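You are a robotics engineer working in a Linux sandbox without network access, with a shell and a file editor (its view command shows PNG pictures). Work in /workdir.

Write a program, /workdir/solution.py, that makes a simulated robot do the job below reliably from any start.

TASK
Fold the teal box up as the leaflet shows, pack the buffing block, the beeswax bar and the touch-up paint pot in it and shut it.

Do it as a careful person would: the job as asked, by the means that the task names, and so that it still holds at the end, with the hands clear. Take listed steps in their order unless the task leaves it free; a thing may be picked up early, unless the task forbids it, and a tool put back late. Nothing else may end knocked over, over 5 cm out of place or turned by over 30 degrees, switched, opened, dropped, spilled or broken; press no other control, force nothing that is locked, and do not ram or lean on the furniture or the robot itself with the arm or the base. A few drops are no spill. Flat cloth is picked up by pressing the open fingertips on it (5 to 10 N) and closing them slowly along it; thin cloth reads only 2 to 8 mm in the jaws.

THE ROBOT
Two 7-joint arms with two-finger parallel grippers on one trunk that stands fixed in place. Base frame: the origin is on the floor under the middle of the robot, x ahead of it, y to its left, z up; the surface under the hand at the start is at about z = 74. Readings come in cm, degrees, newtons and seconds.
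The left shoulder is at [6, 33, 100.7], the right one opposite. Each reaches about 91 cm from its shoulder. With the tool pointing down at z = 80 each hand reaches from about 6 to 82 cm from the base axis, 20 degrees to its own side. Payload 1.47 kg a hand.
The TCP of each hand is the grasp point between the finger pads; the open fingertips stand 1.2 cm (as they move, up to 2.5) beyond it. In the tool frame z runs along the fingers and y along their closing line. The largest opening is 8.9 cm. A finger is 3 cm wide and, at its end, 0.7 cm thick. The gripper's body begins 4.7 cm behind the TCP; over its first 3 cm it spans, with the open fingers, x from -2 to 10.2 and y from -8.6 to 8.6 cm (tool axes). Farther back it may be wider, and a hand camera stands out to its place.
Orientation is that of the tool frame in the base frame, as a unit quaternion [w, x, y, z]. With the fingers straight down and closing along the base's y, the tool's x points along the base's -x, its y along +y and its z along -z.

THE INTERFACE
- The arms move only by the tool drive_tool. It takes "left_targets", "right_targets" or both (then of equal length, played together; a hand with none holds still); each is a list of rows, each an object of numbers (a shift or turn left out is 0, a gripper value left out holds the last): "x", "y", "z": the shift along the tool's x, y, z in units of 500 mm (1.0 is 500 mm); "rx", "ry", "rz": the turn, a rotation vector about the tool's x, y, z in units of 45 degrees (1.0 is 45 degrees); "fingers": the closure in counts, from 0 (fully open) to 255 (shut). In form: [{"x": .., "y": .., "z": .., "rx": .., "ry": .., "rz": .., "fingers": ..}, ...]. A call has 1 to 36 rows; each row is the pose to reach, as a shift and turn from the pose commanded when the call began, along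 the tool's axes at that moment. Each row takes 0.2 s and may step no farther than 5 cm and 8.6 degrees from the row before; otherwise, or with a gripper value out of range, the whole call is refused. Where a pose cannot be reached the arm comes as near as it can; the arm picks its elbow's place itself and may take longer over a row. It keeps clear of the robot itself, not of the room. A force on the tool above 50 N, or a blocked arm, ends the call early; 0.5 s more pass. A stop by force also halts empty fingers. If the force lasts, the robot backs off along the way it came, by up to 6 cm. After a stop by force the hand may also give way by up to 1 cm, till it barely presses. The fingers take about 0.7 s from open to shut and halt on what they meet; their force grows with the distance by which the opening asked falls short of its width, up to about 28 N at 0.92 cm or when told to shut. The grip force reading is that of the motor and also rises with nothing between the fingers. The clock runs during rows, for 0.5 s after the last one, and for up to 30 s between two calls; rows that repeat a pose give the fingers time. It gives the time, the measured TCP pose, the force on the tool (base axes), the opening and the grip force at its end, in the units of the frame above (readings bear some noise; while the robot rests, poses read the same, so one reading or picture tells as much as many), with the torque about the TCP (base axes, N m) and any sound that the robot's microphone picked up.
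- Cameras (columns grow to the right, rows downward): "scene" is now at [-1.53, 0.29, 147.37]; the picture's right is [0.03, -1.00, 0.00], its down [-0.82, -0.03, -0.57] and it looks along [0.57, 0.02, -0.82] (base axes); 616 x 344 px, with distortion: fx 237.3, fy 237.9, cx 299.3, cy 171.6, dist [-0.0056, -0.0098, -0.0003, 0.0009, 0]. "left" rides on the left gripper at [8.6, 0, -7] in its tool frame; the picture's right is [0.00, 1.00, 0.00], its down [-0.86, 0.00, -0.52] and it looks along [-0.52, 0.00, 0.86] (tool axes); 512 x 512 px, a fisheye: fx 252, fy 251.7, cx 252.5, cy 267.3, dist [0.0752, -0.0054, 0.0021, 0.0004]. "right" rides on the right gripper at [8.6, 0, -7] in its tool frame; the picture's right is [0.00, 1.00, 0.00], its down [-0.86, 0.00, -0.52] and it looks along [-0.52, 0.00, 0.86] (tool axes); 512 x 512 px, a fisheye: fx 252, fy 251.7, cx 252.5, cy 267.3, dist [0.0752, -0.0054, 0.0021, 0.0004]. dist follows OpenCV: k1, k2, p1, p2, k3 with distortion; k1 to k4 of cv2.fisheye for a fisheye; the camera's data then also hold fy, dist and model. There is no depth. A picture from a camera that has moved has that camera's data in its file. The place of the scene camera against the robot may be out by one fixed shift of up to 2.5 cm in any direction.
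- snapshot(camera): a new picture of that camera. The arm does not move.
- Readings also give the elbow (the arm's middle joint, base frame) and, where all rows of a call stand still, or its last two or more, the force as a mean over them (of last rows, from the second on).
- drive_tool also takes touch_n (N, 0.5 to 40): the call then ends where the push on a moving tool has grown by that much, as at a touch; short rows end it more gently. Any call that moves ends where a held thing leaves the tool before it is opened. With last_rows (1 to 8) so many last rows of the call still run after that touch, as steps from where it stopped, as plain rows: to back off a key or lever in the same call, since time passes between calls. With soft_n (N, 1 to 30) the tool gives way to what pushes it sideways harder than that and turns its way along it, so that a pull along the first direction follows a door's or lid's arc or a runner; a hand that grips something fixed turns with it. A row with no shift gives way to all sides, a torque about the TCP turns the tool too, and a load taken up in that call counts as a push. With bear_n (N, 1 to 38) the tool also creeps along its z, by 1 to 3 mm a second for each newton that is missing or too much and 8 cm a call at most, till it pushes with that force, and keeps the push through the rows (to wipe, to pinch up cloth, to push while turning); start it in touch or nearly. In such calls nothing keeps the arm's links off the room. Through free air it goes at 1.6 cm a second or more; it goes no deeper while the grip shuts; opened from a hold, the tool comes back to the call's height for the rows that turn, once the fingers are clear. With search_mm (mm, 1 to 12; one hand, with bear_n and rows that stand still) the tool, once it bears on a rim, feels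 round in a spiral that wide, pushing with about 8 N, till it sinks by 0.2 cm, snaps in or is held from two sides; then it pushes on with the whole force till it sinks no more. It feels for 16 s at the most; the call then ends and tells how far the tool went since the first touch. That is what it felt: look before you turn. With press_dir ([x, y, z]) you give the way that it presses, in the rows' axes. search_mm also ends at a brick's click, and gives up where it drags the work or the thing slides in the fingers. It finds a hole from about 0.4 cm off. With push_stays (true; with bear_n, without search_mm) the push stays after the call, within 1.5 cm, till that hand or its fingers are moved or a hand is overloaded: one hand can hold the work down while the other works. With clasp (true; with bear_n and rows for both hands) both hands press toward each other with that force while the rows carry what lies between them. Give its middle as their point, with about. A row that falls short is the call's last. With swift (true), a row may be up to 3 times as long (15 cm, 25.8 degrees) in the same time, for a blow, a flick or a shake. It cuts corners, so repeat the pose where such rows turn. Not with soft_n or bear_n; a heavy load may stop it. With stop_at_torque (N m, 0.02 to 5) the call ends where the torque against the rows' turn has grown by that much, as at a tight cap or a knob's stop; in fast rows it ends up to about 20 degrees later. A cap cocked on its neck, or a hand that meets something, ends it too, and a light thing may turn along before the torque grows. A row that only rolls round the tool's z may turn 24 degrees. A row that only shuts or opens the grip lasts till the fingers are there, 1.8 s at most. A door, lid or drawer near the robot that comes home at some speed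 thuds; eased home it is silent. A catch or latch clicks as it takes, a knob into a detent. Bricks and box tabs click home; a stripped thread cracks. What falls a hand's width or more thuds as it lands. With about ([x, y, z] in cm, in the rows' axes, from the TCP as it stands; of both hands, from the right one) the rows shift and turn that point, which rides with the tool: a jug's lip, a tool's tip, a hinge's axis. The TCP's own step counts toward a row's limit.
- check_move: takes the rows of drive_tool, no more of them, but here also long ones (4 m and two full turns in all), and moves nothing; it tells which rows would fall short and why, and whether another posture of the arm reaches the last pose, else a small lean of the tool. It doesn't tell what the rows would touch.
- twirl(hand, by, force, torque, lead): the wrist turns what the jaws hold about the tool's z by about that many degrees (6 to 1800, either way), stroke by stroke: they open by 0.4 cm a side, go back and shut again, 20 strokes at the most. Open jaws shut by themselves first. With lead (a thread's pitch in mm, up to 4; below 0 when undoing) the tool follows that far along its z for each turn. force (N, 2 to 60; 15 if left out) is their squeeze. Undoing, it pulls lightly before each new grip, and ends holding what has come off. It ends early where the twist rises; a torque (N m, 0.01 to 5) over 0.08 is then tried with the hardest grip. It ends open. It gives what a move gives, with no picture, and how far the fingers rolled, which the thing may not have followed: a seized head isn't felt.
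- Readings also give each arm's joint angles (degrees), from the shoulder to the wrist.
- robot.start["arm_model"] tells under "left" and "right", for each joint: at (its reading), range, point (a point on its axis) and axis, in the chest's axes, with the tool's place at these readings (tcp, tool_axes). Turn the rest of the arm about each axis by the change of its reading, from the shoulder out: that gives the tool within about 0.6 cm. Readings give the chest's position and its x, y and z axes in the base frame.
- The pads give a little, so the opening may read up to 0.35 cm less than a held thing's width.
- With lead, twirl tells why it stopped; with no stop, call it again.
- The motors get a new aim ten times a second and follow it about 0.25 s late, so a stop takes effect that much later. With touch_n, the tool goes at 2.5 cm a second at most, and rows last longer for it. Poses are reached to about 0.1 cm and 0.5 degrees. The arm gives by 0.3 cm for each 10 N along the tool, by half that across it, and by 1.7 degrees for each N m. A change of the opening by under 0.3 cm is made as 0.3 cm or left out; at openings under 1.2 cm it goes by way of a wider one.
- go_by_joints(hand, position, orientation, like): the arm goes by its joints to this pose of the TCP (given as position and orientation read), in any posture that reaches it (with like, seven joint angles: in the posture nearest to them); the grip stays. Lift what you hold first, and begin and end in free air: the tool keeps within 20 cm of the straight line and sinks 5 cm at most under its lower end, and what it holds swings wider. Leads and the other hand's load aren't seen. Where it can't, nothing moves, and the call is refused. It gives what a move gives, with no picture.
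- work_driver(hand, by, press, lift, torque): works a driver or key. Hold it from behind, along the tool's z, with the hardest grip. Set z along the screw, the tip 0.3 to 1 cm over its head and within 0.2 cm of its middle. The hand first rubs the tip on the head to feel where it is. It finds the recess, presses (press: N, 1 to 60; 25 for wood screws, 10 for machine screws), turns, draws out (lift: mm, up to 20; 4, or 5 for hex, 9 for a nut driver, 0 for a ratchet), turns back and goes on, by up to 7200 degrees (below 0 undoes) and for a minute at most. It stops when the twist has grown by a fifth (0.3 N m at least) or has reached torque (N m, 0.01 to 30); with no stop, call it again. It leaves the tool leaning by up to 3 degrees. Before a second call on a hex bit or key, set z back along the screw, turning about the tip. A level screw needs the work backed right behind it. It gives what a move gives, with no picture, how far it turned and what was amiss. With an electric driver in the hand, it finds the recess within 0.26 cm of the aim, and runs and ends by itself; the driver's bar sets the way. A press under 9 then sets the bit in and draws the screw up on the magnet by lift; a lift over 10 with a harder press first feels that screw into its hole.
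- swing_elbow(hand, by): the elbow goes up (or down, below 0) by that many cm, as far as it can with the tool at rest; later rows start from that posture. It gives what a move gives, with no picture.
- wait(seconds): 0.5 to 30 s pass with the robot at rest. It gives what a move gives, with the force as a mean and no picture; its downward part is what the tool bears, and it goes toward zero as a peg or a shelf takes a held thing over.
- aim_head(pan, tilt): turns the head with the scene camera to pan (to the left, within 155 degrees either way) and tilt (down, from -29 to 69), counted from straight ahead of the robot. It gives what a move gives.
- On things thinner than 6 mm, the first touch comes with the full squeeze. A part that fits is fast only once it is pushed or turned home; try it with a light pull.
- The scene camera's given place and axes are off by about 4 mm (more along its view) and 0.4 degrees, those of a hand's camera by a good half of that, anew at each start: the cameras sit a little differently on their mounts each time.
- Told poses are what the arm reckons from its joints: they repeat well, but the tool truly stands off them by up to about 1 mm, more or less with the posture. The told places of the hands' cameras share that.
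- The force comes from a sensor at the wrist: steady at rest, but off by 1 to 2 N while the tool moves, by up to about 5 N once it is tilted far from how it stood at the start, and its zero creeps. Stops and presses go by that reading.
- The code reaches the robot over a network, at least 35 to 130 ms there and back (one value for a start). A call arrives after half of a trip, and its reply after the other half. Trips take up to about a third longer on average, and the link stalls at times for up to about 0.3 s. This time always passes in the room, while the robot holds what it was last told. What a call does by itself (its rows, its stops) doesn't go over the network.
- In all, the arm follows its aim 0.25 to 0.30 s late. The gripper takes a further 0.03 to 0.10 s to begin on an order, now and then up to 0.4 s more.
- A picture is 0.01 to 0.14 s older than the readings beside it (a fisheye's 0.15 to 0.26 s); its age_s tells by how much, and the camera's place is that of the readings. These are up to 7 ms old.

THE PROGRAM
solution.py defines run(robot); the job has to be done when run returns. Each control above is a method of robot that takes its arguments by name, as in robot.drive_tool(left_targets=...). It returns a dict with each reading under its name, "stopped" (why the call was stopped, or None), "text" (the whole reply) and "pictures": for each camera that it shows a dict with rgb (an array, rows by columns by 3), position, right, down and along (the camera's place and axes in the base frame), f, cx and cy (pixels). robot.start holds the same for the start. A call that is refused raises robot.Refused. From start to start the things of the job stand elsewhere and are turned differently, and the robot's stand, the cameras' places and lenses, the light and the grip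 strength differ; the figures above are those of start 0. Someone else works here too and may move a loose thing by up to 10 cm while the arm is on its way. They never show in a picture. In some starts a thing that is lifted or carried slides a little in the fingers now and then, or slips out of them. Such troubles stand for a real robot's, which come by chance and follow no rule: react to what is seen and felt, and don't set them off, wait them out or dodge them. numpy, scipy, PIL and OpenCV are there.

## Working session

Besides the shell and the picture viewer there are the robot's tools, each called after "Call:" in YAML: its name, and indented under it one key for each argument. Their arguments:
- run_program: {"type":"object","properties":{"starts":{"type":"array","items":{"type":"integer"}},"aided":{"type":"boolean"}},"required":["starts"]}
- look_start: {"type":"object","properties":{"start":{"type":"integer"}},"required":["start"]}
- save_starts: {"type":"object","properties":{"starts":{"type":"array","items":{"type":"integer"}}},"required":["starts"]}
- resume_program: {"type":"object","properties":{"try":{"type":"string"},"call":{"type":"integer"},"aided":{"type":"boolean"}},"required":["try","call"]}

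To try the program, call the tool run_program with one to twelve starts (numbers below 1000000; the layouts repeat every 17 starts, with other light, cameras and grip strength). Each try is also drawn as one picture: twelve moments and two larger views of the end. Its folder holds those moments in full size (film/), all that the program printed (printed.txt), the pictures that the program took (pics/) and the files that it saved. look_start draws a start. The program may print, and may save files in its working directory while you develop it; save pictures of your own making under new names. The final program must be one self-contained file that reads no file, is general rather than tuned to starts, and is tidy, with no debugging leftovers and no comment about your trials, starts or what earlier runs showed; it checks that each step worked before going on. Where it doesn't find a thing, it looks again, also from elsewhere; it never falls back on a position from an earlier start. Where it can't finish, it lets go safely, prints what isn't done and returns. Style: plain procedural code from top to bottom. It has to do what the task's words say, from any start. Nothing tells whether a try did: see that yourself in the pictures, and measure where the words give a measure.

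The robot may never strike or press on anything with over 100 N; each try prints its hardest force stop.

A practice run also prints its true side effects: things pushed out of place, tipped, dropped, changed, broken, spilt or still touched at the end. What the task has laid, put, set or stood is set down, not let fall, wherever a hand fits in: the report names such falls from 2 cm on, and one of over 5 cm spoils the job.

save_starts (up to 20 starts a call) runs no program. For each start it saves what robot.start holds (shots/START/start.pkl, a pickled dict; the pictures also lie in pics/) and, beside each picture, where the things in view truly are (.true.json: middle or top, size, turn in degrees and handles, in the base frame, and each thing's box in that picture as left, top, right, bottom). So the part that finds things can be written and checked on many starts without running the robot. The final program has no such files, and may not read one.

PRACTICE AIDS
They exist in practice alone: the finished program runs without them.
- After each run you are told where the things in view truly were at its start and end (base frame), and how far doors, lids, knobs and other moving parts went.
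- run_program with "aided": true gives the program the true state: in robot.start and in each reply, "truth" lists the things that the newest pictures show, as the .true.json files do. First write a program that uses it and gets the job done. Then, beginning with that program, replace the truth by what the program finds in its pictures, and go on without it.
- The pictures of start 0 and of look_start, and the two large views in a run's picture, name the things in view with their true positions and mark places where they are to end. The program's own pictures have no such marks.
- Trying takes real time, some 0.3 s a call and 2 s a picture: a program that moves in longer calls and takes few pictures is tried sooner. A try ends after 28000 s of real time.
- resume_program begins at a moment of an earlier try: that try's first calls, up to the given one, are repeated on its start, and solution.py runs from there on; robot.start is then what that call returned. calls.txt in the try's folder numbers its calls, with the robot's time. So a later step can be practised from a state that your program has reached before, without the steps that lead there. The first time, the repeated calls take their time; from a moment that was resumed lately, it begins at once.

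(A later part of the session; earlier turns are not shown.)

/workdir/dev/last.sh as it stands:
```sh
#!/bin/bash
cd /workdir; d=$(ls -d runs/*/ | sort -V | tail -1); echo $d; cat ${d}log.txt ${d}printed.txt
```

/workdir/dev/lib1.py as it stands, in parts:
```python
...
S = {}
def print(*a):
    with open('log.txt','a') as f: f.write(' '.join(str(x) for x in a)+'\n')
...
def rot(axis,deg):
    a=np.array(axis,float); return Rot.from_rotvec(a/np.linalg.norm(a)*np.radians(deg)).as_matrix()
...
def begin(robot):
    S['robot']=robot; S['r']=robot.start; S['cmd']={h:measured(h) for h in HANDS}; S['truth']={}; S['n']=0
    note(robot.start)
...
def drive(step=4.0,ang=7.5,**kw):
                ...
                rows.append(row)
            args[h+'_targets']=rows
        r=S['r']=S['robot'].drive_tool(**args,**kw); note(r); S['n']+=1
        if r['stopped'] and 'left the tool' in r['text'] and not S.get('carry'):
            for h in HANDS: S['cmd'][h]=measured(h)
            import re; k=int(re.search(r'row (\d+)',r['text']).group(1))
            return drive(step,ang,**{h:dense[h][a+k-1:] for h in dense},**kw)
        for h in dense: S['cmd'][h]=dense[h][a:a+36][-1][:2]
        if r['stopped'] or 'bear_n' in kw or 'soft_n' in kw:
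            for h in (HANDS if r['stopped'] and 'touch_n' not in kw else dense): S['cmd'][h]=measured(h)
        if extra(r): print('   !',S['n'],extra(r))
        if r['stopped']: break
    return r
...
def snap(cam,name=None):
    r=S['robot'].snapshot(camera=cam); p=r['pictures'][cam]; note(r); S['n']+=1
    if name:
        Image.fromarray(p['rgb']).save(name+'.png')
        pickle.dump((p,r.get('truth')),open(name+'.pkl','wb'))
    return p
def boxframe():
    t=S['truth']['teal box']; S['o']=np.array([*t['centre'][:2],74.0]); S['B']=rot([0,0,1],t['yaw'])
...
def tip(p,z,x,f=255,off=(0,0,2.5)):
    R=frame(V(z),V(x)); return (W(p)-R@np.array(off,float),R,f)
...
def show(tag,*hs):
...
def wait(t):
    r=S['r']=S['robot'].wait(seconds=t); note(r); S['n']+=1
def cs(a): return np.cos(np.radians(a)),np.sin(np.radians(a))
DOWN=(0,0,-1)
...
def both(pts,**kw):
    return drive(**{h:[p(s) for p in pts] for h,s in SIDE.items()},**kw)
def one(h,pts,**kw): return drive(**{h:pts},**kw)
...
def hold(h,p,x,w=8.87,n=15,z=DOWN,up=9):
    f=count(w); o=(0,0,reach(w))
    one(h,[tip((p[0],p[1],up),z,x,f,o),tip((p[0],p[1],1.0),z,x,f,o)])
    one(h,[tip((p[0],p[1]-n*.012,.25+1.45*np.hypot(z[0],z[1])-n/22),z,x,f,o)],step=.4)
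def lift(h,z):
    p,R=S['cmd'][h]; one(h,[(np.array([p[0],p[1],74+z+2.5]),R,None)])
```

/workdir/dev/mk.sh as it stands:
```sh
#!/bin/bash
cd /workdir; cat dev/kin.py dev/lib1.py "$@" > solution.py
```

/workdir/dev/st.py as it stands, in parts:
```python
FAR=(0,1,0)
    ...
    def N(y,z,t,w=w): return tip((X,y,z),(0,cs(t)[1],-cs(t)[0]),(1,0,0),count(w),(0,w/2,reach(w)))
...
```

```bash
cd /workdir; cat runs/028_start10/log.txt; python3 - <<'E'
import json
d=json.load(open('shots/10/pics/000_scene.true.json'))
for t in d['things']: print(t)
E
ls start0 start0/pics; ls pics | head -50
```

```text
  2 down      LS=90 RS=90 LF=93 RF=93 LB=76 RB=78 FW=91 WT=98 IW=29 box=0.0,0.0,0.1,-94,t0 r:(1.41,-5.38,2.14) F=(1,-1,7) o=4.51
  3 close 3.7 LF=92 RF=92 IW=40 r:(1.30,-5.72,1.53) F=(-0,-2,6) o=3.65
  4 close 2.9 LF=90 RF=90 IW=55 r:(1.33,-6.19,1.23) F=(-1,-2,6) o=2.73
  5 close 2.2 IW=60 r:(1.33,-6.32,1.16) F=(-2,1,3) o=2.43
  6 close 1.6 RF=90 FW=89 WT=89 IW=74 r:(1.41,-6.58,1.21) F=(-3,3,0) o=2.13
  7 pinch     WT=81 IW=86 r:(1.45,-6.70,1.35) F=(-3,5,0) o=1.84
  8 1.7 2     FW=90 WT=70 IW=108 BW=1 box=0.1,-0.1,0.3,-94,t1 r:(1.46,-7.02,1.60) F=(-2,0,0) o=1.08
  9 1.7 10    WT=65 BW=0 box=0.2,-0.2,0.2,-94,t0 r:(1.57,-7.01,1.49) F=(-3,4,-5) o=1.4
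 10 1.3 10    r:(1.53,-7.02,1.41) F=(-1,2,0) o=1.4
 11 0.9 0     WT=71 r:(1.46,-7.21,1.31) F=(5,-5,5) o=0.92
 12 1.3 0     r:(1.45,-7.20,1.31) F=(1,-4,2) o=0.92
 13 1.3 10    WT=66 r:(1.50,-6.98,1.43) F=(-2,2,0) o=1.4
 14 1.3 0     WT=71 IW=109 r:(1.48,-7.21,1.37) F=(1,-4,1) o=0.92
 16 open      RS=89 WT=75 IW=104 r:(1.48,-7.11,1.96) F=(-0,-0,0) o=4.05
 17 clear     r:(1.58,-9.03,10.23) F=(-0,-0,0) o=4.05
{'name': 'teal box', 'centre': [42.3, 11.4, 74.1], 'size': [17.3, 14.8, 0.3], 'yaw': -94.0, 'tilt': 0, 'foot_top_z': [74.0, 74.3], 'box': [231, 160, 295, 204]}
{'name': 'buffing block', 'centre': [59.4, -12.2, 75.9], 'size': [6.8, 4.2, 2.0], 'yaw': 97.0, 'tilt': 0, 'foot_top_z': [74.9, 76.9], 'box': [328, 128, 350, 141]}
{'name': 'teal box inside', 'top': [42.5, 11.4, 74.3], 'size': [14.6, 11.1], 'yaw': -94.0}
{'name': 'beeswax bar', 'centre': [51.5, -13.9, 75.9], 'size': [7.0, 3.2, 2.0], 'yaw': 108.0, 'tilt': 0, 'foot_top_z': [74.9, 76.9], 'box': [334, 145, 358, 161]}
{'name': 'touch-up paint pot', 'centre': [43.7, -15.5, 76.1], 'size': [4.2, 4.2, 2.5], 'yaw': 102.0, 'tilt': 0, 'foot_top_z': [74.9, 77.4], 'box': [347, 166, 361, 181]}
{'name': 'teal box left back ear', 'centre': [52.8, 21.8, 74.1], 'handles': [[54.8, 20.7, 74.1]], 'moves': 'turns', 'axis': [-0.07, -1.0, 0.0], 'pivot': [50.1, 22.0, 74.1], 'now': 0.0, 'shut_open': [90.0, 0.0], 'box': [227, 146, 243, 160]}
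{'name': 'teal box left side', 'centre': [43.1, 22.4, 74.1], 'moves': 'turns', 'axis': [1.0, -0.07, 0.0], 'pivot': [42.9, 20.0, 74.1], 'now': 0.0, 'shut_open': [90.0, 0.0], 'box': [216, 160, 241, 199]}
{'name': 'teal box back wall', 'centre': [52.1, 10.7, 74.1], 'moves': 'turns', 'axis': [-0.07, -1.0, 0.0], 'pivot': [49.7, 10.9, 74.1], 'now': -0.0, 'shut_open': [90.0, 0.0], 'box': [242, 147, 296, 162]}
{'name': 'teal box left lid wing', 'centre': [62.4, 20.1, 74.1], 'handles': [[63.6, 21.4, 74.1]], 'moves': 'turns', 'axis': [1.0, -0.07, 0.0], 'pivot': [62.0, 18.3, 74.1], 'now': 0.0, 'shut_open': [90.0, 0.0], 'box': [236, 119, 252, 147]}
{'name': 'teal box left front ear', 'centre': [33.1, 23.1, 74.1], 'handles': [[30.8, 22.3, 74.1]], 'moves': 'turns', 'axis': [0.07, 1.0, 0.0], 'pivot': [36.0, 23.0, 74.1], 'now': -0.0, 'shut_open': [90.0, 0.0], 'box': [213, 198, 231, 218]}
{'name': 'teal box lid', 'centre': [61.4, 10.1, 74.1], 'moves': 'turns', 'axis': [-0.07, -1.0, 0.0], 'pivot': [54.5, 10.6, 74.1], 'now': 0.0, 'shut_open': [90.0, 0.0], 'box': [245, 117, 298, 150]}
{'name': 'teal box front wall', 'centre': [32.5, 12.1, 74.1], 'moves': 'turns', 'axis': [0.07, 1.0, 0.0], 'pivot': [34.9, 11.9, 74.1], 'now': -0.0, 'shut_open': [90.0, 0.0], 'box': [228, 200, 292, 220]}
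{'name': 'small goods board', 'centre': [51.5, -13.9, 74.4], 'size': [13.0, 25.0, 0.9], 'yaw': 102.0, 'tilt': 0, 'foot_top_z': [74.0, 74.9], 'box': [317, 124, 379, 193]}
{'name': 'teal box wall top', 'centre': [29.8, 12.2, 74.1], 'moves': 'turns', 'axis': [0.07, 1.0, 0.0], 'pivot': [30.2, 12.2, 74.1], 'now': -0.0, 'shut_open': [90.0, 0.0], 'box': [229, 216, 288, 222]}
{'name': 'teal box right back ear', 'centre': [51.3, -0.3, 74.1], 'handles': [[53.4, 0.0, 74.1]], 'moves': 'turns', 'axis': [-0.07, -1.0, 0.0], 'pivot': [48.7, -0.2, 74.1], 'now': 0.0, 'shut_open': [90.0, 0.0], 'box': [296, 149, 310, 164]}
{'name': 'teal box right side', 'centre': [41.6, 0.4, 74.1], 'moves': 'turns', 'axis': [-1.0, 0.07, 0.0], 'pivot': [41.8, 2.8, 74.1], 'now': 0.0, 'shut_open': [90.0, 0.0], 'box': [291, 163, 310, 204]}
start0:
pics

start0/pics:
000_left.json
000_left.png
000_right.json
000_right.png
000_scene.json
000_scene.png
a.png
b.png
m0.png
m1.png
```

View /workdir/runs/028_start10/film.png

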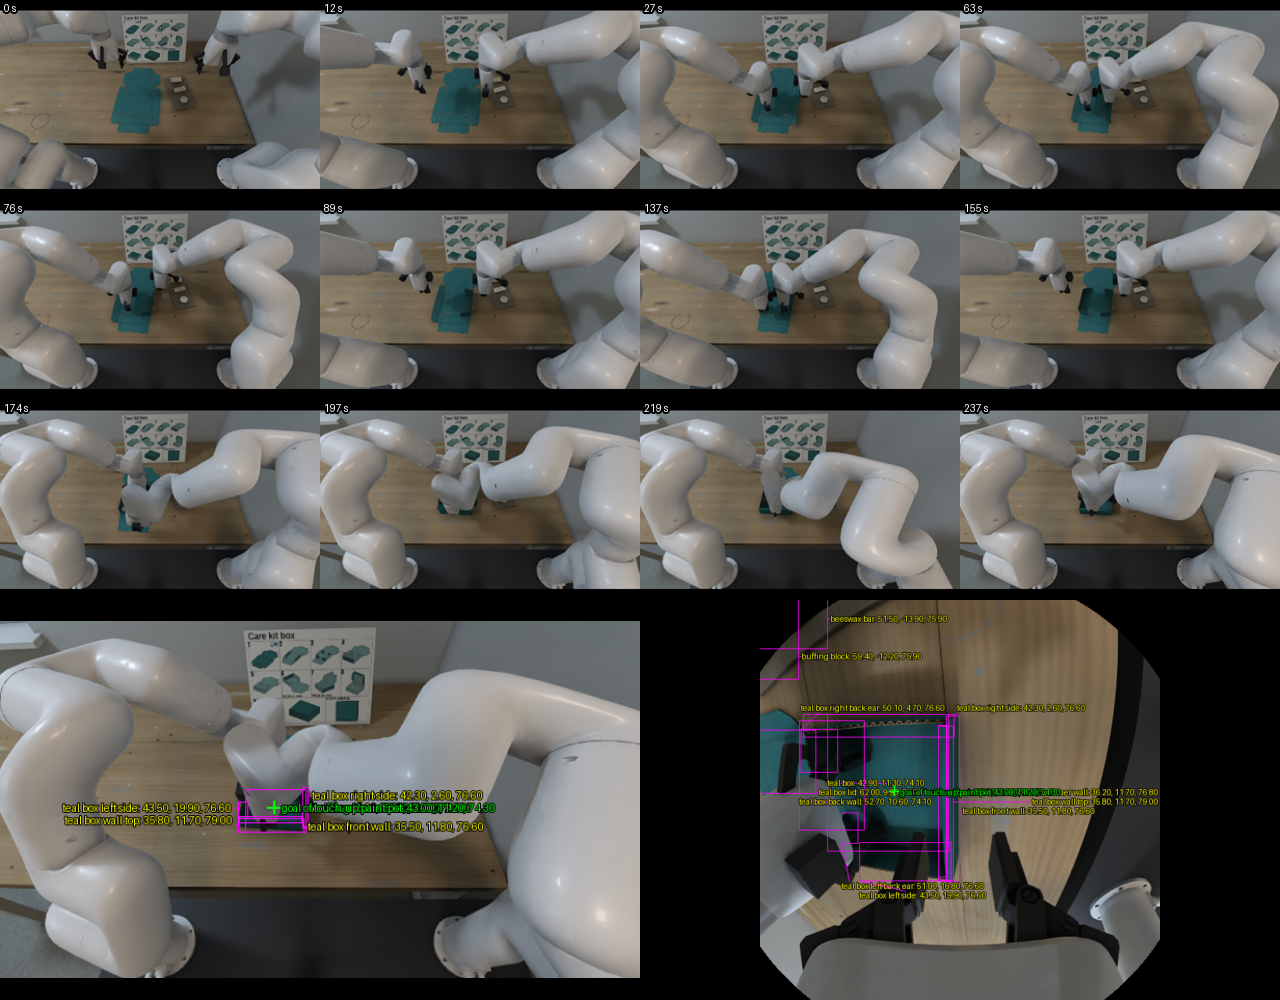

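```bash
cd /workdir; cp dev/e.py dev/e_pinch.py; cat > dev/e.py <<'E'
def run(robot):
    begin(robot); boxframe(); show('start')
    def T(x,y,z): return tip((x,y,z),DOWN,(1,0,0))
    one('right',[T(1.5,-9,10),T(1.5,-6.95,7),T(1.5,-6.95,5.6)]); show('above','right')
    for z in (5.2,5.0,4.8,4.5,4.2):
        one('right',[T(1.5,-6.95,z)]*2,step=.3); show(f'press {z}','right'); print(S['r'].get('sound'))
    one('right',[T(1.5,-6.95,7),T(1.5,-9,10)]); show('off','right')
    print(S['r']['text'])
    snap('right','r4')
E
dev/mk.sh dev/st.py dev/e.py
```

```text
(no output)
```

Call:
resume_program:
  try: "runs/028_start10"
  call: 88
  aided: true

```text
start 10: the program ran to its end; ended at 245 s after 8 calls; force stops 0; side effects: care box is still touched; picture: runs/029_start10/film.png
truly, at the start (base frame, cm): teal box middle [42.3, 11.4, 74.1], turned -94.0 degrees; buffing block middle [59.4, -12.2, 75.9], turned 97.0 degrees; teal box inside top [42.5, 11.4, 74.3], turned -94.0 degrees; beeswax bar middle [51.5, -13.9, 75.9], turned 108.0 degrees; touch-up paint pot middle [43.7, -15.5, 76.1], turned 102.0 degrees; teal box left back ear middle [52.8, 21.8, 74.1], turned to 0.0 degrees (shut 90.0, open 0.0); teal box left side middle [43.1, 22.4, 74.1], turned to 0.0 degrees (shut 90.0, open 0.0); teal box back wall middle [52.1, 10.7, 74.1], turned to -0.0 degrees (shut 90.0, open 0.0); teal box left lid wing middle [62.4, 20.1, 74.1], turned to 0.0 degrees (shut 90.0, open 0.0); teal box left front ear middle [33.1, 23.1, 74.1], turned to -0.0 degrees (shut 90.0, open 0.0); teal box lid middle [61.4, 10.1, 74.1], turned to 0.0 degrees (shut 90.0, open 0.0); teal box front wall middle [32.5, 12.1, 74.1], turned to -0.0 degrees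 (shut 90.0, open 0.0); small goods board middle [51.5, -13.9, 74.4], turned 102.0 degrees; teal box wall top middle [29.8, 12.2, 74.1], turned to -0.0 degrees (shut 90.0, open 0.0); teal box right back ear middle [51.3, -0.3, 74.1], turned to 0.0 degrees (shut 90.0, open 0.0); teal box right side middle [41.6, 0.4, 74.1], turned to 0.0 degrees (shut 90.0, open 0.0)
truly, at the end (base frame, cm): teal box middle [42.9, 11.3, 74.1], turned -94.0 degrees; buffing block middle [59.4, -12.2, 75.9], turned 97.0 degrees; teal box inside top [43.0, 11.2, 74.3], turned -94.0 degrees; beeswax bar middle [51.5, -13.9, 75.9], turned 108.0 degrees; touch-up paint pot middle [43.7, -15.5, 76.1], turned 102.0 degrees; teal box back wall middle [52.7, 10.6, 74.1], turned to 0.1 degrees (shut 90.0, open 0.0); teal box left back ear middle [51.0, 16.8, 76.6], turned to 76.1 degrees (shut 90.0, open 0.0); teal box right back ear middle [50.1, 4.7, 76.6], turned to 78.0 degrees (shut 90.0, open 0.0); teal box left side middle [43.5, 19.9, 76.6], turned to 89.6 degrees (shut 90.0, open 0.0); teal box right side middle [42.3, 2.6, 76.6], turned to 89.3 degrees (shut 90.0, open 0.0); teal box wall top middle [35.8, 11.7, 79.0], turned to 76.5 degrees (shut 90.0, open 0.0); teal box inner wall middle [36.2, 11.7, 76.7], turned to 102.4 degrees (shut 90.0, open 0.0); teal box front wall middle [35.5, 11.8, 76.6], turned to 89.6 degrees (shut 90.0, open 0.0); teal box left front ear middle [36.2, 17.5, 76.6], turned to 89.6 degrees (shut 90.0, open 0.0); teal box right front ear middle [35.4, 6.0, 76.6], turned to 89.6 degrees (shut 90.0, open 0.0); teal box lid middle [62.0, 9.9, 74.2], turned to -0.1 degrees (shut 90.0, open 0.0)
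truly, parts that move: teal box left back ear turns from 90 (shut) to 0 (open) degrees: 0 at the start, 0 to 76.1 on the way, 76.1 at the end; teal box left side turns from 90 (shut) to 0 (open) degrees: 0 at the start, 0 to 90.5 on the way, 89.6 at the end; teal box back wall turns from 90 (shut) to 0 (open) degrees: -0 at the start, -0 to 1.3 on the way, 0.1 at the end; teal box left lid wing turns from 90 (shut) to 0 (open) degrees: 0 at the start, 0 to 0 on the way, 0 at the end; teal box left front ear turns from 90 (shut) to 0 (open) degrees: -0 at the start, -0 to 92.9 on the way, 89.6 at the end; teal box lid turns from 90 (shut) to 0 (open) degrees: 0 at the start, -0.2 to 0 on the way, -0.1 at the end; teal box front wall turns from 90 (shut) to 0 (open) degrees: -0 at the start, -0 to 90.6 on the way, 89.6 at the end; teal box wall top turns from 90 (shut) to 0 (open) degrees: -0 at the start, -0 to 98.2 on the way, 76.5 at the end
```

```bash
cd /workdir; dev/last.sh
```

```text
runs/029_start10/
  0 start     LS=90 RS=89 LF=90 RF=90 LB=76 RB=78 FW=90 WT=76 IW=103 box=0.0,0.0,0.1,-94,t0
   ! 1 right hand out of reach, approached as far as the arm can: row 3 (row 3: the arm would meet the other arm; short by 1.2 cm and 0.0 degrees)
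  1 above     r:(1.36,-7.70,7.98) F=(-1,-1,-0)
  2 press 5.2 r:(1.40,-7.62,7.56) F=(-0,-0,0)
None
  3 press 5.0 r:(1.40,-7.62,7.39) F=(-0,-0,0)
None
  4 press 4.8 r:(1.45,-7.66,7.20) F=(-0,-0,0)
None
  5 press 4.5 r:(1.42,-7.59,6.91) F=(-0,-0,0)
None
  6 press 4.2 r:(1.45,-7.58,6.63) F=(-0,-0,0)
None
  7 off       r:(1.46,-9.59,12.43) F=(-0,-0,0)
time: 244.6
left_position: [46.6, 11.07, 75.73]
left_orientation: [-0.002, 0.992, -0.036, -0.12]
left_wrist_force: [-1.1, -0.5, 19.7]
left_moment: [0.04, -0.25, 0.02]
left_opening: 8.91
left_gripper_force: 1.6
left_joint angles: [19.2, 26.7, 7.3, 117.6, 2.9, 48.6, 19.8]
left_elbow: [22.59, 26.51, 124.51]
right_position: [33.24, 10.51, 88.93]
right_orientation: [0.0, -0.683, 0.73, 0.001]
right_wrist_force: [-0.3, 0.3, 0.2]
right_moment: [-0.05, -0.05, 0.0]
right_opening: 0.0
right_gripper_force: 20.5
right_joint angles: [105.1, 20.1, -51.3, 113.5, 19.2, 55.2, 138.1]
right_elbow: [6.49, -19.29, 127.1]
right joints allow a turn about the tool's z of: [60.0, -70.0]
chest position: [-0.04, -0.01, 100.68]
chest axes: [[1.0, 0.0, 0.0003], [0.0, 1.0, 0.0001], [-0.0003, -0.0001, 1.0]]
head pan, tilt: [0.2, 55.9]
```

```bash
cd /workdir; sed -i "s/if r\['stopped'\] or 'bear_n' in kw or 'soft_n' in kw:/if r['stopped'] or 'bear_n' in kw or 'soft_n' in kw or 'out of reach' in r['text']:/" dev/lib1.py; cat > dev/e.py <<'E'
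def run(robot):
    begin(robot); boxframe(); show('start')
    lift('left',10); one('left',[tip((-16,5,12),DOWN,(-1,0,0))]); show('lifted')
    def T(x,y,z): return tip((x,y,z),DOWN,(1,0,0))
    one('right',[T(1.5,-9,10),T(1.5,-6.95,7),T(1.5,-6.95,5.6)]); show('above','right')
    for z in (5.2,5.0,4.8,4.5,4.2):
        one('right',[T(1.5,-6.95,z)]*2,step=.3); show(f'press {z}','right'); print(S['r'].get('sound'))
    one('right',[T(1.5,-6.95,7),T(1.5,-9,10)]); show('off','right')
    one('right',[tip((16,5,12),DOWN,(1,0,0))]); show('off')
    snap('scene','s1'); show('off')
    print(S['r'].keys())
E
dev/mk.sh dev/st.py dev/e.py
```

```text
(no output)
```

Call:
resume_program:
  try: "runs/028_start10"
  call: 88
  aided: true

```text
start 10: the program ran to its end; ended at 252 s after 11 calls; force stops 0; side effects: none; picture: runs/030_start10/film.png
truly, at the start (base frame, cm): teal box middle [42.3, 11.4, 74.1], turned -94.0 degrees; buffing block middle [59.4, -12.2, 75.9], turned 97.0 degrees; teal box inside top [42.5, 11.4, 74.3], turned -94.0 degrees; beeswax bar middle [51.5, -13.9, 75.9], turned 108.0 degrees; touch-up paint pot middle [43.7, -15.5, 76.1], turned 102.0 degrees; teal box left back ear middle [52.8, 21.8, 74.1], turned to 0.0 degrees (shut 90.0, open 0.0); teal box left side middle [43.1, 22.4, 74.1], turned to 0.0 degrees (shut 90.0, open 0.0); teal box back wall middle [52.1, 10.7, 74.1], turned to -0.0 degrees (shut 90.0, open 0.0); teal box left lid wing middle [62.4, 20.1, 74.1], turned to 0.0 degrees (shut 90.0, open 0.0); teal box left front ear middle [33.1, 23.1, 74.1], turned to -0.0 degrees (shut 90.0, open 0.0); teal box lid middle [61.4, 10.1, 74.1], turned to 0.0 degrees (shut 90.0, open 0.0); teal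 box front wall middle [32.5, 12.1, 74.1], turned to -0.0 degrees (shut 90.0, open 0.0); small goods board middle [51.5, -13.9, 74.4], turned 102.0 degrees; teal box wall top middle [29.8, 12.2, 74.1], turned to -0.0 degrees (shut 90.0, open 0.0); teal box right back ear middle [51.3, -0.3, 74.1], turned to 0.0 degrees (shut 90.0, open 0.0); teal box right side middle [41.6, 0.4, 74.1], turned to 0.0 degrees (shut 90.0, open 0.0)
truly, at the end (base frame, cm): teal box middle [42.7, 11.4, 74.2], turned -94.0 degrees; buffing block middle [59.4, -12.2, 75.9], turned 97.0 degrees; teal box inside top [42.9, 11.4, 74.3], turned -94.0 degrees; beeswax bar middle [51.5, -13.9, 75.9], turned 108.0 degrees; touch-up paint pot middle [43.7, -15.5, 76.1], turned 102.0 degrees; teal box left side middle [43.3, 20.0, 76.6], turned to 89.6 degrees (shut 90.0, open 0.0); teal box right side middle [42.1, 2.7, 76.6], turned to 89.2 degrees (shut 90.0, open 0.0); teal box left back ear middle [50.8, 16.9, 76.6], turned to 76.1 degrees (shut 90.0, open 0.0); teal box right back ear middle [49.9, 4.8, 76.6], turned to 78.0 degrees (shut 90.0, open 0.0); small goods board middle [51.5, -13.9, 74.4], turned 102.0 degrees; teal box right front ear middle [35.2, 6.1, 76.6], turned to 89.6 degrees (shut 90.0, open 0.0); teal box left lid wing middle [62.8, 20.0, 74.2], turned to 0.0 degrees (shut 90.0, open 0.0); teal box right lid wing middle [61.4, 0.0, 74.2], turned to 0.2 degrees (shut 90.0, open 0.0); teal box back wall middle [52.5, 10.7, 74.2], turned to -0.1 degrees (shut 90.0, open 0.0); teal box wall top middle [35.6, 11.9, 79.0], turned to 85.3 degrees (shut 90.0, open 0.0); teal box inner wall middle [36.0, 11.8, 76.6], turned to 93.8 degrees (shut 90.0, open 0.0)
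truly, parts that move: teal box left back ear turns from 90 (shut) to 0 (open) degrees: 0 at the start, 0 to 76.1 on the way, 76.1 at the end; teal box left side turns from 90 (shut) to 0 (open) degrees: 0 at the start, 0 to 89.7 on the way, 89.6 at the end; teal box back wall turns from 90 (shut) to 0 (open) degrees: -0 at the start, -0.1 to 0.1 on the way, -0.1 at the end; teal box left lid wing turns from 90 (shut) to 0 (open) degrees: 0 at the start, 0 to 0 on the way, 0 at the end; teal box left front ear turns from 90 (shut) to 0 (open) degrees: -0 at the start, -0 to -0 on the way, -0 at the end; teal box lid turns from 90 (shut) to 0 (open) degrees: 0 at the start, -0.1 to 0.1 on the way, 0.1 at the end; teal box front wall turns from 90 (shut) to 0 (open) degrees: -0 at the start, -0 to 90.5 on the way, 89.4 at the end; teal box wall top turns from 90 (shut) to 0 (open) degrees: -0 at the start, -0 to 85.3 on the way, 85.3 at the end
```

```bash
cd /workdir; dev/last.sh; tail -2 runs/030_start10/calls.txt
```

```text
runs/030_start10/
  0 start     LS=90 RS=89 RF=90 LB=76 RB=78 FW=90 WT=76 IW=103 box=0.0,0.0,0.1,-94,t0
  2 lifted   
  3 above     r:(1.46,-6.99,5.61) F=(-0,-1,0)
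  4 press 5.2 r:(1.50,-7.00,5.19) F=(-0,-0,0)
None
  5 press 5.0 WT=79 IW=100 r:(1.44,-6.97,5.12) F=(-0,-1,2)
None
   ! 6 heard: click, click
  6 press 4.8 WT=81 IW=98 r:(1.44,-6.94,5.08) F=(1,-2,6)
None
  7 press 4.5 FW=90 r:(1.43,-6.85,5.06) F=(3,-2,11)
None
  8 press 4.2 WT=85 IW=94 r:(1.42,-6.83,5.01) F=(5,-3,16)
None
  9 off       FW=89 r:(1.41,-9.03,10.02) F=(-0,-1,-0)
 10 off      
 11 off      
dict_keys(['stopped', 'text', 'time', 'left_position', 'left_orientation', 'left_wrist_force', 'left_moment', 'left_opening', 'left_gripper_force', 'left_joint angles', 'left_elbow', 'right_position', 'right_orientation', 'right_wrist_force', 'right_moment', 'right_opening', 'right_gripper_force', 'right_joint angles', 'right_elbow', "right joints allow a turn about the tool's z of", 'chest position', 'chest axes', 'head pan, tilt', 'truth', 'pictures'])
98 251.4 s drive_tool
99 251.5 s snapshot
```

```bash
cd /workdir
cat > dev/e.py <<'E'
def run(robot):
    begin(robot); boxframe(); show('start')
    Y=20.3
    def P(x,z): return lambda s: tip((s*(x+1.45),Y,z),DOWN,(s,0,0))
    def arc(r,a): return P(8.2+r*cs(a)[0],0.0+r*cs(a)[1])
    both([P(13.2,12),P(13.2,2),P(13.2,0.6),P(13.2,-.15),P(13.2,-.15)])
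    both([P(11.5,-.15)],step=0.2); show('bite','left','right')
    for r,a in ((3.1,8),(2.8,15),(2.7,25),(2.8,35),(3.1,45),(3.35,60),(3.5,75)):
        both([arc(r,a)],step=0.3); show(f'lift {a}','left','right')
    both([P(9.6,4.5),P(12,4.7),P(13.5,8)],step=1); show('rest')
    s=1
    w,hd=('right','left') if s>0 else ('left','right'); cam=(s,0,0)
    def Q(x,z): return tip((s*(x+1.45),Y,z),DOWN,cam)
    def face(a,r=2.8): return Q(8.2+r*cs(a)[0]+.15*cs(a)[1],.1+r*cs(a)[1]-.15*cs(a)[0])
    one(w,[Q(14,9)])
    hold(hd,(-s*4.5,Y-1),(-s,0,0),n=20)
    one(w,[Q(13,1),Q(12,1)])
    one(w,[Q(8.2+3.9*cs(a)[0],4*cs(a)[1]-1.4) for a in (35,45,60,75)]+[face(a) for a in (90,105,120)],step=.7); show('wing',w,hd)
    for a in (135,150,160,170,180):
        one(w,[face(a)],step=.7); show(f'wing {a}',w,hd)
    wait(3); show('held',w)
    one(w,[face(a) for a in (165,150,135,120,105,90)]+[Q(11,3.2),Q(12,8)],step=1.5); show('wing')
    snap('right','r4')
E
dev/mk.sh dev/st.py dev/e.py
```

```text
(no output)
```

Call:
resume_program:
  try: "runs/030_start10"
  call: 99
  aided: true

```text
start 10: the program ran to its end; ended at 287 s after 23 calls; force stops 0; side effects: care box lid is still touched; picture: runs/031_start10/film.png
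truly, at the start (base frame, cm): teal box middle [42.3, 11.4, 74.1], turned -94.0 degrees; buffing block middle [59.4, -12.2, 75.9], turned 97.0 degrees; teal box inside top [42.5, 11.4, 74.3], turned -94.0 degrees; beeswax bar middle [51.5, -13.9, 75.9], turned 108.0 degrees; touch-up paint pot middle [43.7, -15.5, 76.1], turned 102.0 degrees; teal box left back ear middle [52.8, 21.8, 74.1], turned to 0.0 degrees (shut 90.0, open 0.0); teal box left side middle [43.1, 22.4, 74.1], turned to 0.0 degrees (shut 90.0, open 0.0); teal box back wall middle [52.1, 10.7, 74.1], turned to -0.0 degrees (shut 90.0, open 0.0); teal box left lid wing middle [62.4, 20.1, 74.1], turned to 0.0 degrees (shut 90.0, open 0.0); teal box left front ear middle [33.1, 23.1, 74.1], turned to -0.0 degrees (shut 90.0, open 0.0); teal box lid middle [61.4, 10.1, 74.1], turned to 0.0 degrees (shut 90.0, open 0.0); teal box front wall middle [32.5, 12.1, 74.1], turned to -0.0 degrees (shut 90.0, open 0.0); small goods board middle [51.5, -13.9, 74.4], turned 102.0 degrees; teal box wall top middle [29.8, 12.2, 74.1], turned to -0.0 degrees (shut 90.0, open 0.0); teal box right back ear middle [51.3, -0.3, 74.1], turned to 0.0 degrees (shut 90.0, open 0.0); teal box right side middle [41.6, 0.4, 74.1], turned to 0.0 degrees (shut 90.0, open 0.0)
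truly, at the end (base frame, cm): teal box middle [42.6, 11.1, 74.2], turned -96.0 degrees; buffing block middle [59.9, -10.5, 75.9], turned 99.0 degrees; teal box inside top [42.8, 11.1, 74.3], turned -96.0 degrees; beeswax bar middle [52.1, -12.4, 75.9], turned 110.0 degrees; touch-up paint pot middle [44.4, -14.4, 76.1], turned 104.0 degrees; teal box left lid wing middle [62.9, 19.2, 74.1], turned to 0.2 degrees (shut 90.0, open 0.0); teal box lid middle [61.6, 9.3, 74.1], turned to 0.1 degrees (shut 90.0, open 0.0); teal box lid flap middle [70.4, 8.4, 74.1], turned to 0.1 degrees (shut 90.0, open 0.0); teal box right lid wing middle [60.9, -0.7, 74.2], turned to 0.2 degrees (shut 90.0, open 0.0); teal box back wall middle [52.4, 10.2, 74.1], turned to -0.1 degrees (shut 90.0, open 0.0); teal box left back ear middle [50.9, 16.4, 76.6], turned to 76.0 degrees (shut 90.0, open 0.0); teal box right back ear middle [49.6, 4.4, 76.6], turned to 78.0 degrees (shut 90.0, open 0.0); small goods board middle [52.1, -12.4, 74.4], turned 104.0 degrees; teal box left side middle [43.4, 19.7, 76.6], turned to 89.6 degrees (shut 90.0, open 0.0); teal box right side middle [41.7, 2.5, 76.6], turned to 89.2 degrees (shut 90.0, open 0.0); care kit box leaflet middle [87.2, 1.1, 87.3], turned -88.0 degrees
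truly, parts that move: teal box left back ear turns from 90 (shut) to 0 (open) degrees: 0 at the start, 0 to 76.1 on the way, 76 at the end; teal box left side turns from 90 (shut) to 0 (open) degrees: 0 at the start, 0 to 89.7 on the way, 89.6 at the end; teal box back wall turns from 90 (shut) to 0 (open) degrees: -0 at the start, -0.1 to 0.1 on the way, -0.1 at the end; teal box left lid wing turns from 90 (shut) to 0 (open) degrees: 0 at the start, 0 to 0.2 on the way, 0.2 at the end; teal box left front ear turns from 90 (shut) to 0 (open) degrees: -0 at the start, -0 to -0 on the way, -0 at the end; teal box lid turns from 90 (shut) to 0 (open) degrees: 0 at the start, -0.1 to 0.1 on the way, 0.1 at the end; teal box front wall turns from 90 (shut) to 0 (open) degrees: -0 at the start, -0 to 90.5 on the way, 89.4 at the end; teal box wall top turns from 90 (shut) to 0 (open) degrees: -0 at the start, -0 to 85.3 on the way, 85.3 at the end
```

```bash
cd /workdir; dev/last.sh
```

```text
runs/031_start10/
  0 start     LS=90 RS=89 RF=90 LB=76 RB=78 WT=85 IW=94 box=0.0,0.0,0.2,-94,t0
  2 bite      box=0.2,-0.1,0.1,-95,t0 l:(-13.03,20.27,-0.08) F=(-2,-1,3) r:(12.99,20.65,0.80) F=(2,-2,13)
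  3 lift 8    box=0.3,-0.1,0.2,-96,t0 l:(-12.72,20.28,0.40) F=(0,-0,0) r:(12.94,20.63,0.81) F=(3,1,6)
  4 lift 15   l:(-12.43,20.32,0.72) F=(0,-0,0) r:(12.45,20.39,0.79) F=(2,-1,3)
  5 lift 25   l:(-12.09,20.31,1.13) F=(0,-0,0) r:(12.08,20.28,1.14) F=(-0,-1,0)
  6 lift 35   l:(-11.97,20.31,1.55) F=(0,-0,0) r:(11.89,20.28,1.58) F=(-0,-0,-0)
  7 lift 45   l:(-11.87,20.36,2.21) F=(0,-0,0) r:(11.83,20.33,2.20) F=(-0,-0,0)
  8 lift 60   l:(-11.35,20.34,2.88) F=(0,-0,0) r:(11.27,20.27,2.91) F=(-0,-0,-0)
  9 lift 75   l:(-10.62,20.31,3.38) F=(0,-0,0) r:(10.52,20.30,3.39) F=(-0,-0,-0)
 10 rest     
 15 wing      r:(8.32,20.26,2.63) F=(-0,-0,0) l:(-4.51,19.30,-1.05) F=(-2,-5,16) o=8.91
 16 wing 135  r:(7.76,20.26,2.19) F=(0,-0,0) l:(-4.51,19.30,-1.05) F=(-2,-5,16) o=8.91
 17 wing 150  r:(7.28,20.29,1.66) F=(-0,-1,-0) l:(-4.51,19.30,-1.05) F=(-2,-5,16) o=8.91
 18 wing 160  r:(7.08,20.30,1.26) F=(-0,-0,0) l:(-4.51,19.30,-1.05) F=(-2,-5,16) o=8.91
 19 wing 170  r:(6.87,20.27,0.77) F=(-0,-0,0) l:(-4.51,19.30,-1.05) F=(-2,-5,16) o=8.91
 20 wing 180  r:(6.87,20.28,0.26) F=(-0,-0,-0) l:(-4.51,19.30,-1.05) F=(-2,-5,16) o=8.91
 21 held      r:(6.86,20.26,0.25) F=(-0,-0,0)
 22 wing     
```

```bash
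cd /workdir; python3 - <<'E'
s=open('dev/e.py').read()
s=s.replace("    Y=20.3\n","""    hold('left',(0,3),FAR,n=8); show('hold','left')
    p,R=S['cmd']['left']; Z=rot([0,0,1],4)
    one('left',[(p+[-4,8,0],Z@R,None)],step=1); show('drag','left')
    lift('left',10); one('left',[tip((-22,5,12),DOWN,(-1,0,0))]); snap('scene'); show('dragged'); boxframe()
    Y=20.3
""")
open('dev/e.py','w').write(s)
E
dev/mk.sh dev/st.py dev/e.py
```

```text
(no output)
```

Call:
resume_program:
  try: "runs/030_start10"
  call: 99
  aided: true

```text
start 10: the program ran to its end; ended at 301 s after 29 calls; force stops 0; side effects: care box lid is still touched; picture: runs/032_start10/film.png
truly, at the start (base frame, cm): teal box middle [42.3, 11.4, 74.1], turned -94.0 degrees; buffing block middle [59.4, -12.2, 75.9], turned 97.0 degrees; teal box inside top [42.5, 11.4, 74.3], turned -94.0 degrees; beeswax bar middle [51.5, -13.9, 75.9], turned 108.0 degrees; touch-up paint pot middle [43.7, -15.5, 76.1], turned 102.0 degrees; teal box left back ear middle [52.8, 21.8, 74.1], turned to 0.0 degrees (shut 90.0, open 0.0); teal box left side middle [43.1, 22.4, 74.1], turned to 0.0 degrees (shut 90.0, open 0.0); teal box back wall middle [52.1, 10.7, 74.1], turned to -0.0 degrees (shut 90.0, open 0.0); teal box left lid wing middle [62.4, 20.1, 74.1], turned to 0.0 degrees (shut 90.0, open 0.0); teal box left front ear middle [33.1, 23.1, 74.1], turned to -0.0 degrees (shut 90.0, open 0.0); teal box lid middle [61.4, 10.1, 74.1], turned to 0.0 degrees (shut 90.0, open 0.0); teal box front wall middle [32.5, 12.1, 74.1], turned to -0.0 degrees (shut 90.0, open 0.0); small goods board middle [51.5, -13.9, 74.4], turned 102.0 degrees; teal box wall top middle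 [29.8, 12.2, 74.1], turned to -0.0 degrees (shut 90.0, open 0.0); teal box right back ear middle [51.3, -0.3, 74.1], turned to 0.0 degrees (shut 90.0, open 0.0); teal box right side middle [41.6, 0.4, 74.1], turned to 0.0 degrees (shut 90.0, open 0.0)
truly, at the end (base frame, cm): teal box middle [40.6, 17.5, 74.2], turned -92.0 degrees; buffing block middle [59.4, -12.2, 75.9], turned 97.0 degrees; teal box inside top [40.8, 17.5, 74.3], turned -92.0 degrees; beeswax bar middle [51.5, -13.9, 75.9], turned 108.0 degrees; touch-up paint pot middle [43.7, -15.5, 76.1], turned 102.0 degrees; teal box lid middle [59.7, 16.8, 74.1], turned to 0.1 degrees (shut 90.0, open 0.0); teal box left lid wing middle [60.4, 26.7, 74.5], turned to 12.5 degrees (shut 90.0, open 0.0); teal box lid flap middle [68.6, 16.4, 74.1], turned to 0.1 degrees (shut 90.0, open 0.0); teal box back wall middle [50.4, 17.1, 74.1], turned to -0.1 degrees (shut 90.0, open 0.0); teal box right lid wing middle [59.6, 6.7, 74.3], turned to 4.0 degrees (shut 90.0, open 0.0); teal box left back ear middle [48.6, 23.3, 76.6], turned to 75.9 degrees (shut 90.0, open 0.0); teal box right back ear middle [48.0, 11.2, 76.6], turned to 77.8 degrees (shut 90.0, open 0.0); teal box left side middle [41.0, 26.2, 76.6], turned to 88.9 degrees (shut 90.0, open 0.0); small goods board middle [51.5, -13.9, 74.4], turned 102.0 degrees; teal box right side middle [40.2, 8.9, 76.6], turned to 89.2 degrees (shut 90.0, open 0.0); teal box inner wall middle [33.9, 17.8, 76.6], turned to 93.9 degrees (shut 90.0, open 0.0)
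truly, parts that move: teal box left back ear turns from 90 (shut) to 0 (open) degrees: 0 at the start, 0 to 76.1 on the way, 75.9 at the end; teal box left side turns from 90 (shut) to 0 (open) degrees: 0 at the start, 0 to 89.6 on the way, 88.9 at the end; teal box back wall turns from 90 (shut) to 0 (open) degrees: -0 at the start, -1.1 to 0.1 on the way, -0.1 at the end; teal box left lid wing turns from 90 (shut) to 0 (open) degrees: 0 at the start, 0 to 12.5 on the way, 12.5 at the end; teal box left front ear turns from 90 (shut) to 0 (open) degrees: -0 at the start, -0 to -0 on the way, -0 at the end; teal box lid turns from 90 (shut) to 0 (open) degrees: 0 at the start, -2.7 to 0.1 on the way, 0.1 at the end; teal box front wall turns from 90 (shut) to 0 (open) degrees: -0 at the start, -0 to 89.4 on the way, 89.4 at the end; teal box wall top turns from 90 (shut) to 0 (open) degrees: -0 at the start, -0 to 85.3 on the way, 85.3 at the end
```

```bash
cd /workdir; dev/last.sh
```

```text
runs/032_start10/
  0 start     LS=90 RS=89 LB=76 RB=78 FW=89 WT=85 IW=94 box=0.0,0.0,0.2,-94,t0
  2 hold      l:(-0.00,2.99,-1.03) F=(-0,-3,8) o=8.91
  3 drag      box=-5.4,-2.6,0.1,-94,t0 l:(-7.54,-1.34,-1.01) F=(4,1,8) o=8.91
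  6 dragged  
  8 bite      l:(-13.69,20.31,-0.07) F=(-8,0,3) r:(13.60,20.35,-0.08) F=(10,-4,6)
  9 lift 8    box=0.2,0.0,0.3,-94,t1 l:(-13.70,20.17,0.28) F=(-10,-0,0) r:(13.59,20.41,0.10) F=(10,-0,-0)
 10 lift 15   box=0.3,0.1,0.4,-93,t1 l:(-13.65,20.21,0.58) F=(-14,-0,0) r:(13.61,20.54,0.36) F=(14,-0,-0)
 11 lift 25   LID=-2 RW=1 box=0.3,0.2,0.6,-93,t2 l:(-13.68,20.24,1.02) F=(-17,-0,0) r:(13.59,20.66,0.67) F=(17,-0,-0)
 12 lift 35   RW=3 box=0.4,0.2,0.7,-93,t3 l:(-13.62,20.25,1.47) F=(-19,-0,0) r:(13.64,20.62,1.06) F=(19,-0,-1)
 13 lift 45   BW=-1 LID=-3 LW=2 RW=5 box=0.4,0.2,0.9,-93,t5 l:(-13.63,20.21,2.10) F=(-19,-0,0) r:(13.61,20.76,1.64) F=(19,-0,-1)
 14 lift 60   BW=-0 LID=0 LW=12 box=-0.4,0.2,0.2,-92,t0 l:(-11.60,20.31,2.94) F=(0,-0,0) r:(11.38,20.34,2.88) F=(-0,-0,0)
 15 lift 75   l:(-10.59,20.39,3.41) F=(0,-0,0) r:(10.56,20.26,3.41) F=(-0,-0,-0)
 16 rest     
 21 wing      r:(8.36,20.27,2.61) F=(-0,-0,-0) l:(-4.51,19.29,-1.05) F=(-0,-6,17) o=8.91
 22 wing 135  r:(7.82,20.31,2.22) F=(-0,-0,0) l:(-4.51,19.29,-1.05) F=(-0,-6,17) o=8.91
 23 wing 150  r:(7.36,20.26,1.65) F=(-0,-0,0) l:(-4.51,19.30,-1.05) F=(-0,-6,17) o=8.91
 24 wing 160  r:(7.11,20.30,1.20) F=(-0,-0,-0) l:(-4.51,19.30,-1.05) F=(-0,-6,17) o=8.91
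 25 wing 170  r:(6.96,20.26,0.72) F=(-0,-0,0) l:(-4.51,19.30,-1.05) F=(-0,-6,17) o=8.91
 26 wing 180  RW=4 r:(6.81,20.24,0.30) F=(-0,-0,1) l:(-4.51,19.30,-1.05) F=(-0,-5,17) o=8.91
 27 held      r:(6.83,20.23,0.30) F=(-1,0,1)
 28 wing     
```

```bash
cd /workdir
python3 - <<'E'
s=open('dev/e.py').read()
a=s.index("    hold('left',(0,3)"); b=s.index("    Y=20.3")
s=s[:a]+s[b:]
s=s.replace("both([P(11.5,-.15)],step=0.2)","both([P(11.3,-.15)],step=0.2)")
s=s.replace("((3.1,8),(2.8,15),(2.7,25),(2.8,35),(3.1,45),(3.35,60),(3.5,75))","((2.7,8),(2.4,15),(2.2,25),(2.3,35),(2.7,45),(3.2,60),(3.4,75))")
open('dev/e.py','w').write(s)
E
dev/mk.sh dev/st.py dev/e.py; sed -n 98,108p runs/032_start10/calls.txt
```

```text
98 251.4 s drive_tool
99 251.5 s snapshot
100 255.2 s drive_tool
101 256.4 s drive_tool
102 258.9 s drive_tool
103 260.3 s drive_tool
104 263.3 s drive_tool
105 263.4 s snapshot
106 266.1 s drive_tool
107 268.5 s drive_tool
108 269.8 s drive_tool
```

Call:
resume_program:
  try: "runs/032_start10"
  call: 105
  aided: true

```text
start 10: the program ran to its end; ended at 300 s after 23 calls; force stops 0; side effects: care box lid is still touched; picture: runs/033_start10/film.png
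truly, at the start (base frame, cm): teal box middle [42.3, 11.4, 74.1], turned -94.0 degrees; buffing block middle [59.4, -12.2, 75.9], turned 97.0 degrees; teal box inside top [42.5, 11.4, 74.3], turned -94.0 degrees; beeswax bar middle [51.5, -13.9, 75.9], turned 108.0 degrees; touch-up paint pot middle [43.7, -15.5, 76.1], turned 102.0 degrees; teal box left back ear middle [52.8, 21.8, 74.1], turned to 0.0 degrees (shut 90.0, open 0.0); teal box left side middle [43.1, 22.4, 74.1], turned to 0.0 degrees (shut 90.0, open 0.0); teal box back wall middle [52.1, 10.7, 74.1], turned to -0.0 degrees (shut 90.0, open 0.0); teal box left lid wing middle [62.4, 20.1, 74.1], turned to 0.0 degrees (shut 90.0, open 0.0); teal box left front ear middle [33.1, 23.1, 74.1], turned to -0.0 degrees (shut 90.0, open 0.0); teal box lid middle [61.4, 10.1, 74.1], turned to 0.0 degrees (shut 90.0, open 0.0); teal box front wall middle [32.5, 12.1, 74.1], turned to -0.0 degrees (shut 90.0, open 0.0); small goods board middle [51.5, -13.9, 74.4], turned 102.0 degrees; teal box wall top middle [29.8, 12.2, 74.1], turned to -0.0 degrees (shut 90.0, open 0.0); teal box right back ear middle [51.3, -0.3, 74.1], turned to 0.0 degrees (shut 90.0, open 0.0); teal box right side middle [41.6, 0.4, 74.1], turned to 0.0 degrees (shut 90.0, open 0.0)
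truly, at the end (base frame, cm): teal box middle [40.0, 17.0, 74.2], turned -88.0 degrees; buffing block middle [59.4, -12.2, 75.9], turned 97.0 degrees; teal box inside top [40.2, 17.0, 74.3], turned -88.0 degrees; beeswax bar middle [51.5, -13.9, 75.9], turned 108.0 degrees; touch-up paint pot middle [43.7, -15.5, 76.1], turned 102.0 degrees; teal box lid middle [59.1, 17.5, 74.1], turned to 0.1 degrees (shut 90.0, open 0.0); teal box left lid wing middle [59.2, 27.4, 74.8], turned to 22.8 degrees (shut 90.0, open 0.0); teal box lid flap middle [68.0, 17.8, 74.1], turned to 0.1 degrees (shut 90.0, open 0.0); teal box back wall middle [49.8, 17.3, 74.1], turned to -0.1 degrees (shut 90.0, open 0.0); teal box right lid wing middle [59.7, 9.1, 75.9], turned to 81.7 degrees (shut 90.0, open 0.0); teal box left back ear middle [47.6, 23.3, 76.6], turned to 75.9 degrees (shut 90.0, open 0.0); teal box right back ear middle [47.8, 11.2, 76.6], turned to 77.7 degrees (shut 90.0, open 0.0); small goods board middle [51.5, -13.9, 74.4], turned 102.0 degrees; teal box left side middle [39.8, 25.7, 76.6], turned to 88.9 degrees (shut 90.0, open 0.0); teal box right side middle [40.2, 8.3, 76.6], turned to 89.2 degrees (shut 90.0, open 0.0); care kit box leaflet middle [87.2, 1.1, 87.3], turned -88.0 degrees
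truly, parts that move: teal box left back ear turns from 90 (shut) to 0 (open) degrees: 0 at the start, 0 to 76.1 on the way, 75.9 at the end; teal box left side turns from 90 (shut) to 0 (open) degrees: 0 at the start, 0 to 89.6 on the way, 88.9 at the end; teal box back wall turns from 90 (shut) to 0 (open) degrees: -0 at the start, -0.1 to -0 on the way, -0.1 at the end; teal box left lid wing turns from 90 (shut) to 0 (open) degrees: 0 at the start, 0 to 52 on the way, 22.8 at the end; teal box left front ear turns from 90 (shut) to 0 (open) degrees: -0 at the start, -0 to -0 on the way, -0 at the end; teal box lid turns from 90 (shut) to 0 (open) degrees: 0 at the start, -0.7 to 0.1 on the way, 0.1 at the end; teal box front wall turns from 90 (shut) to 0 (open) degrees: -0 at the start, -0 to 89.4 on the way, 89.4 at the end; teal box wall top turns from 90 (shut) to 0 (open) degrees: -0 at the start, -0 to 85.3 on the way, 85.3 at the end
```

```bash
cd /workdir; dev/last.sh
```

```text
runs/033_start10/
  0 start     LS=89 RS=89 LB=76 RB=78 WT=85 IW=94 box=0.0,0.0,0.2,-94,t0
  2 bite      l:(-13.67,20.29,-0.07) F=(-11,0,3) r:(13.58,20.43,-0.05) F=(13,-4,6)
  3 lift 8    box=0.3,0.1,0.3,-93,t1 l:(-13.69,20.15,0.26) F=(-15,-0,0) r:(13.58,20.57,-0.01) F=(15,-0,-0)
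  4 lift 15   RW=1 l:(-13.68,20.15,0.46) F=(-19,-1,0) r:(13.60,20.68,0.19) F=(19,-0,-0)
  5 lift 25   LW=3 RW=5 l:(-13.68,20.21,0.80) F=(-22,-0,0) r:(13.57,20.71,0.43) F=(22,-0,-0)
  6 lift 35   LW=18 RW=13 box=0.3,0.2,0.2,-93,t0 l:(-13.50,20.24,1.19) F=(-21,-1,2) r:(13.42,20.76,0.84) F=(22,-0,0)
  7 lift 45   LW=32 RW=27 l:(-13.15,20.26,2.06) F=(-18,-2,5) r:(13.11,20.76,1.78) F=(19,-1,4)
  8 lift 60   LW=52 RW=52 l:(-12.28,20.28,3.12) F=(-12,-3,9) r:(12.09,20.74,3.10) F=(11,1,7)
  9 lift 75   LW=23 RW=40 box=0.1,-0.4,0.2,-88,t0 l:(-10.52,20.35,3.24) F=(0,-0,0) r:(10.50,20.29,3.20) F=(-0,-1,0)
 10 rest     
 15 wing      RW=81 r:(8.59,20.37,2.70) F=(3,1,2) l:(-4.51,19.24,-1.06) F=(-1,-6,17) o=8.91
 16 wing 135  RW=90 r:(7.95,20.38,2.32) F=(3,-0,2) l:(-4.51,19.25,-1.06) F=(-1,-5,17) o=8.91
 17 wing 150  RW=101 r:(7.53,20.43,1.91) F=(6,-1,5) l:(-4.51,19.25,-1.06) F=(-2,-5,17) o=8.91
 18 wing 160  RW=111 r:(7.28,20.50,1.63) F=(6,-1,6) l:(-4.51,19.25,-1.06) F=(-1,-5,17) o=8.91
 19 wing 170  RW=126 r:(6.94,20.48,1.37) F=(3,-1,8) l:(-4.51,19.25,-1.06) F=(-1,-5,17) o=8.91
 20 wing 180  RW=142 r:(6.66,20.46,1.06) F=(1,0,9) l:(-4.51,19.25,-1.06) F=(-1,-5,17) o=8.91
 21 held      RW=144 r:(6.63,20.48,0.99) F=(0,1,8)
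 22 wing      RW=82
```

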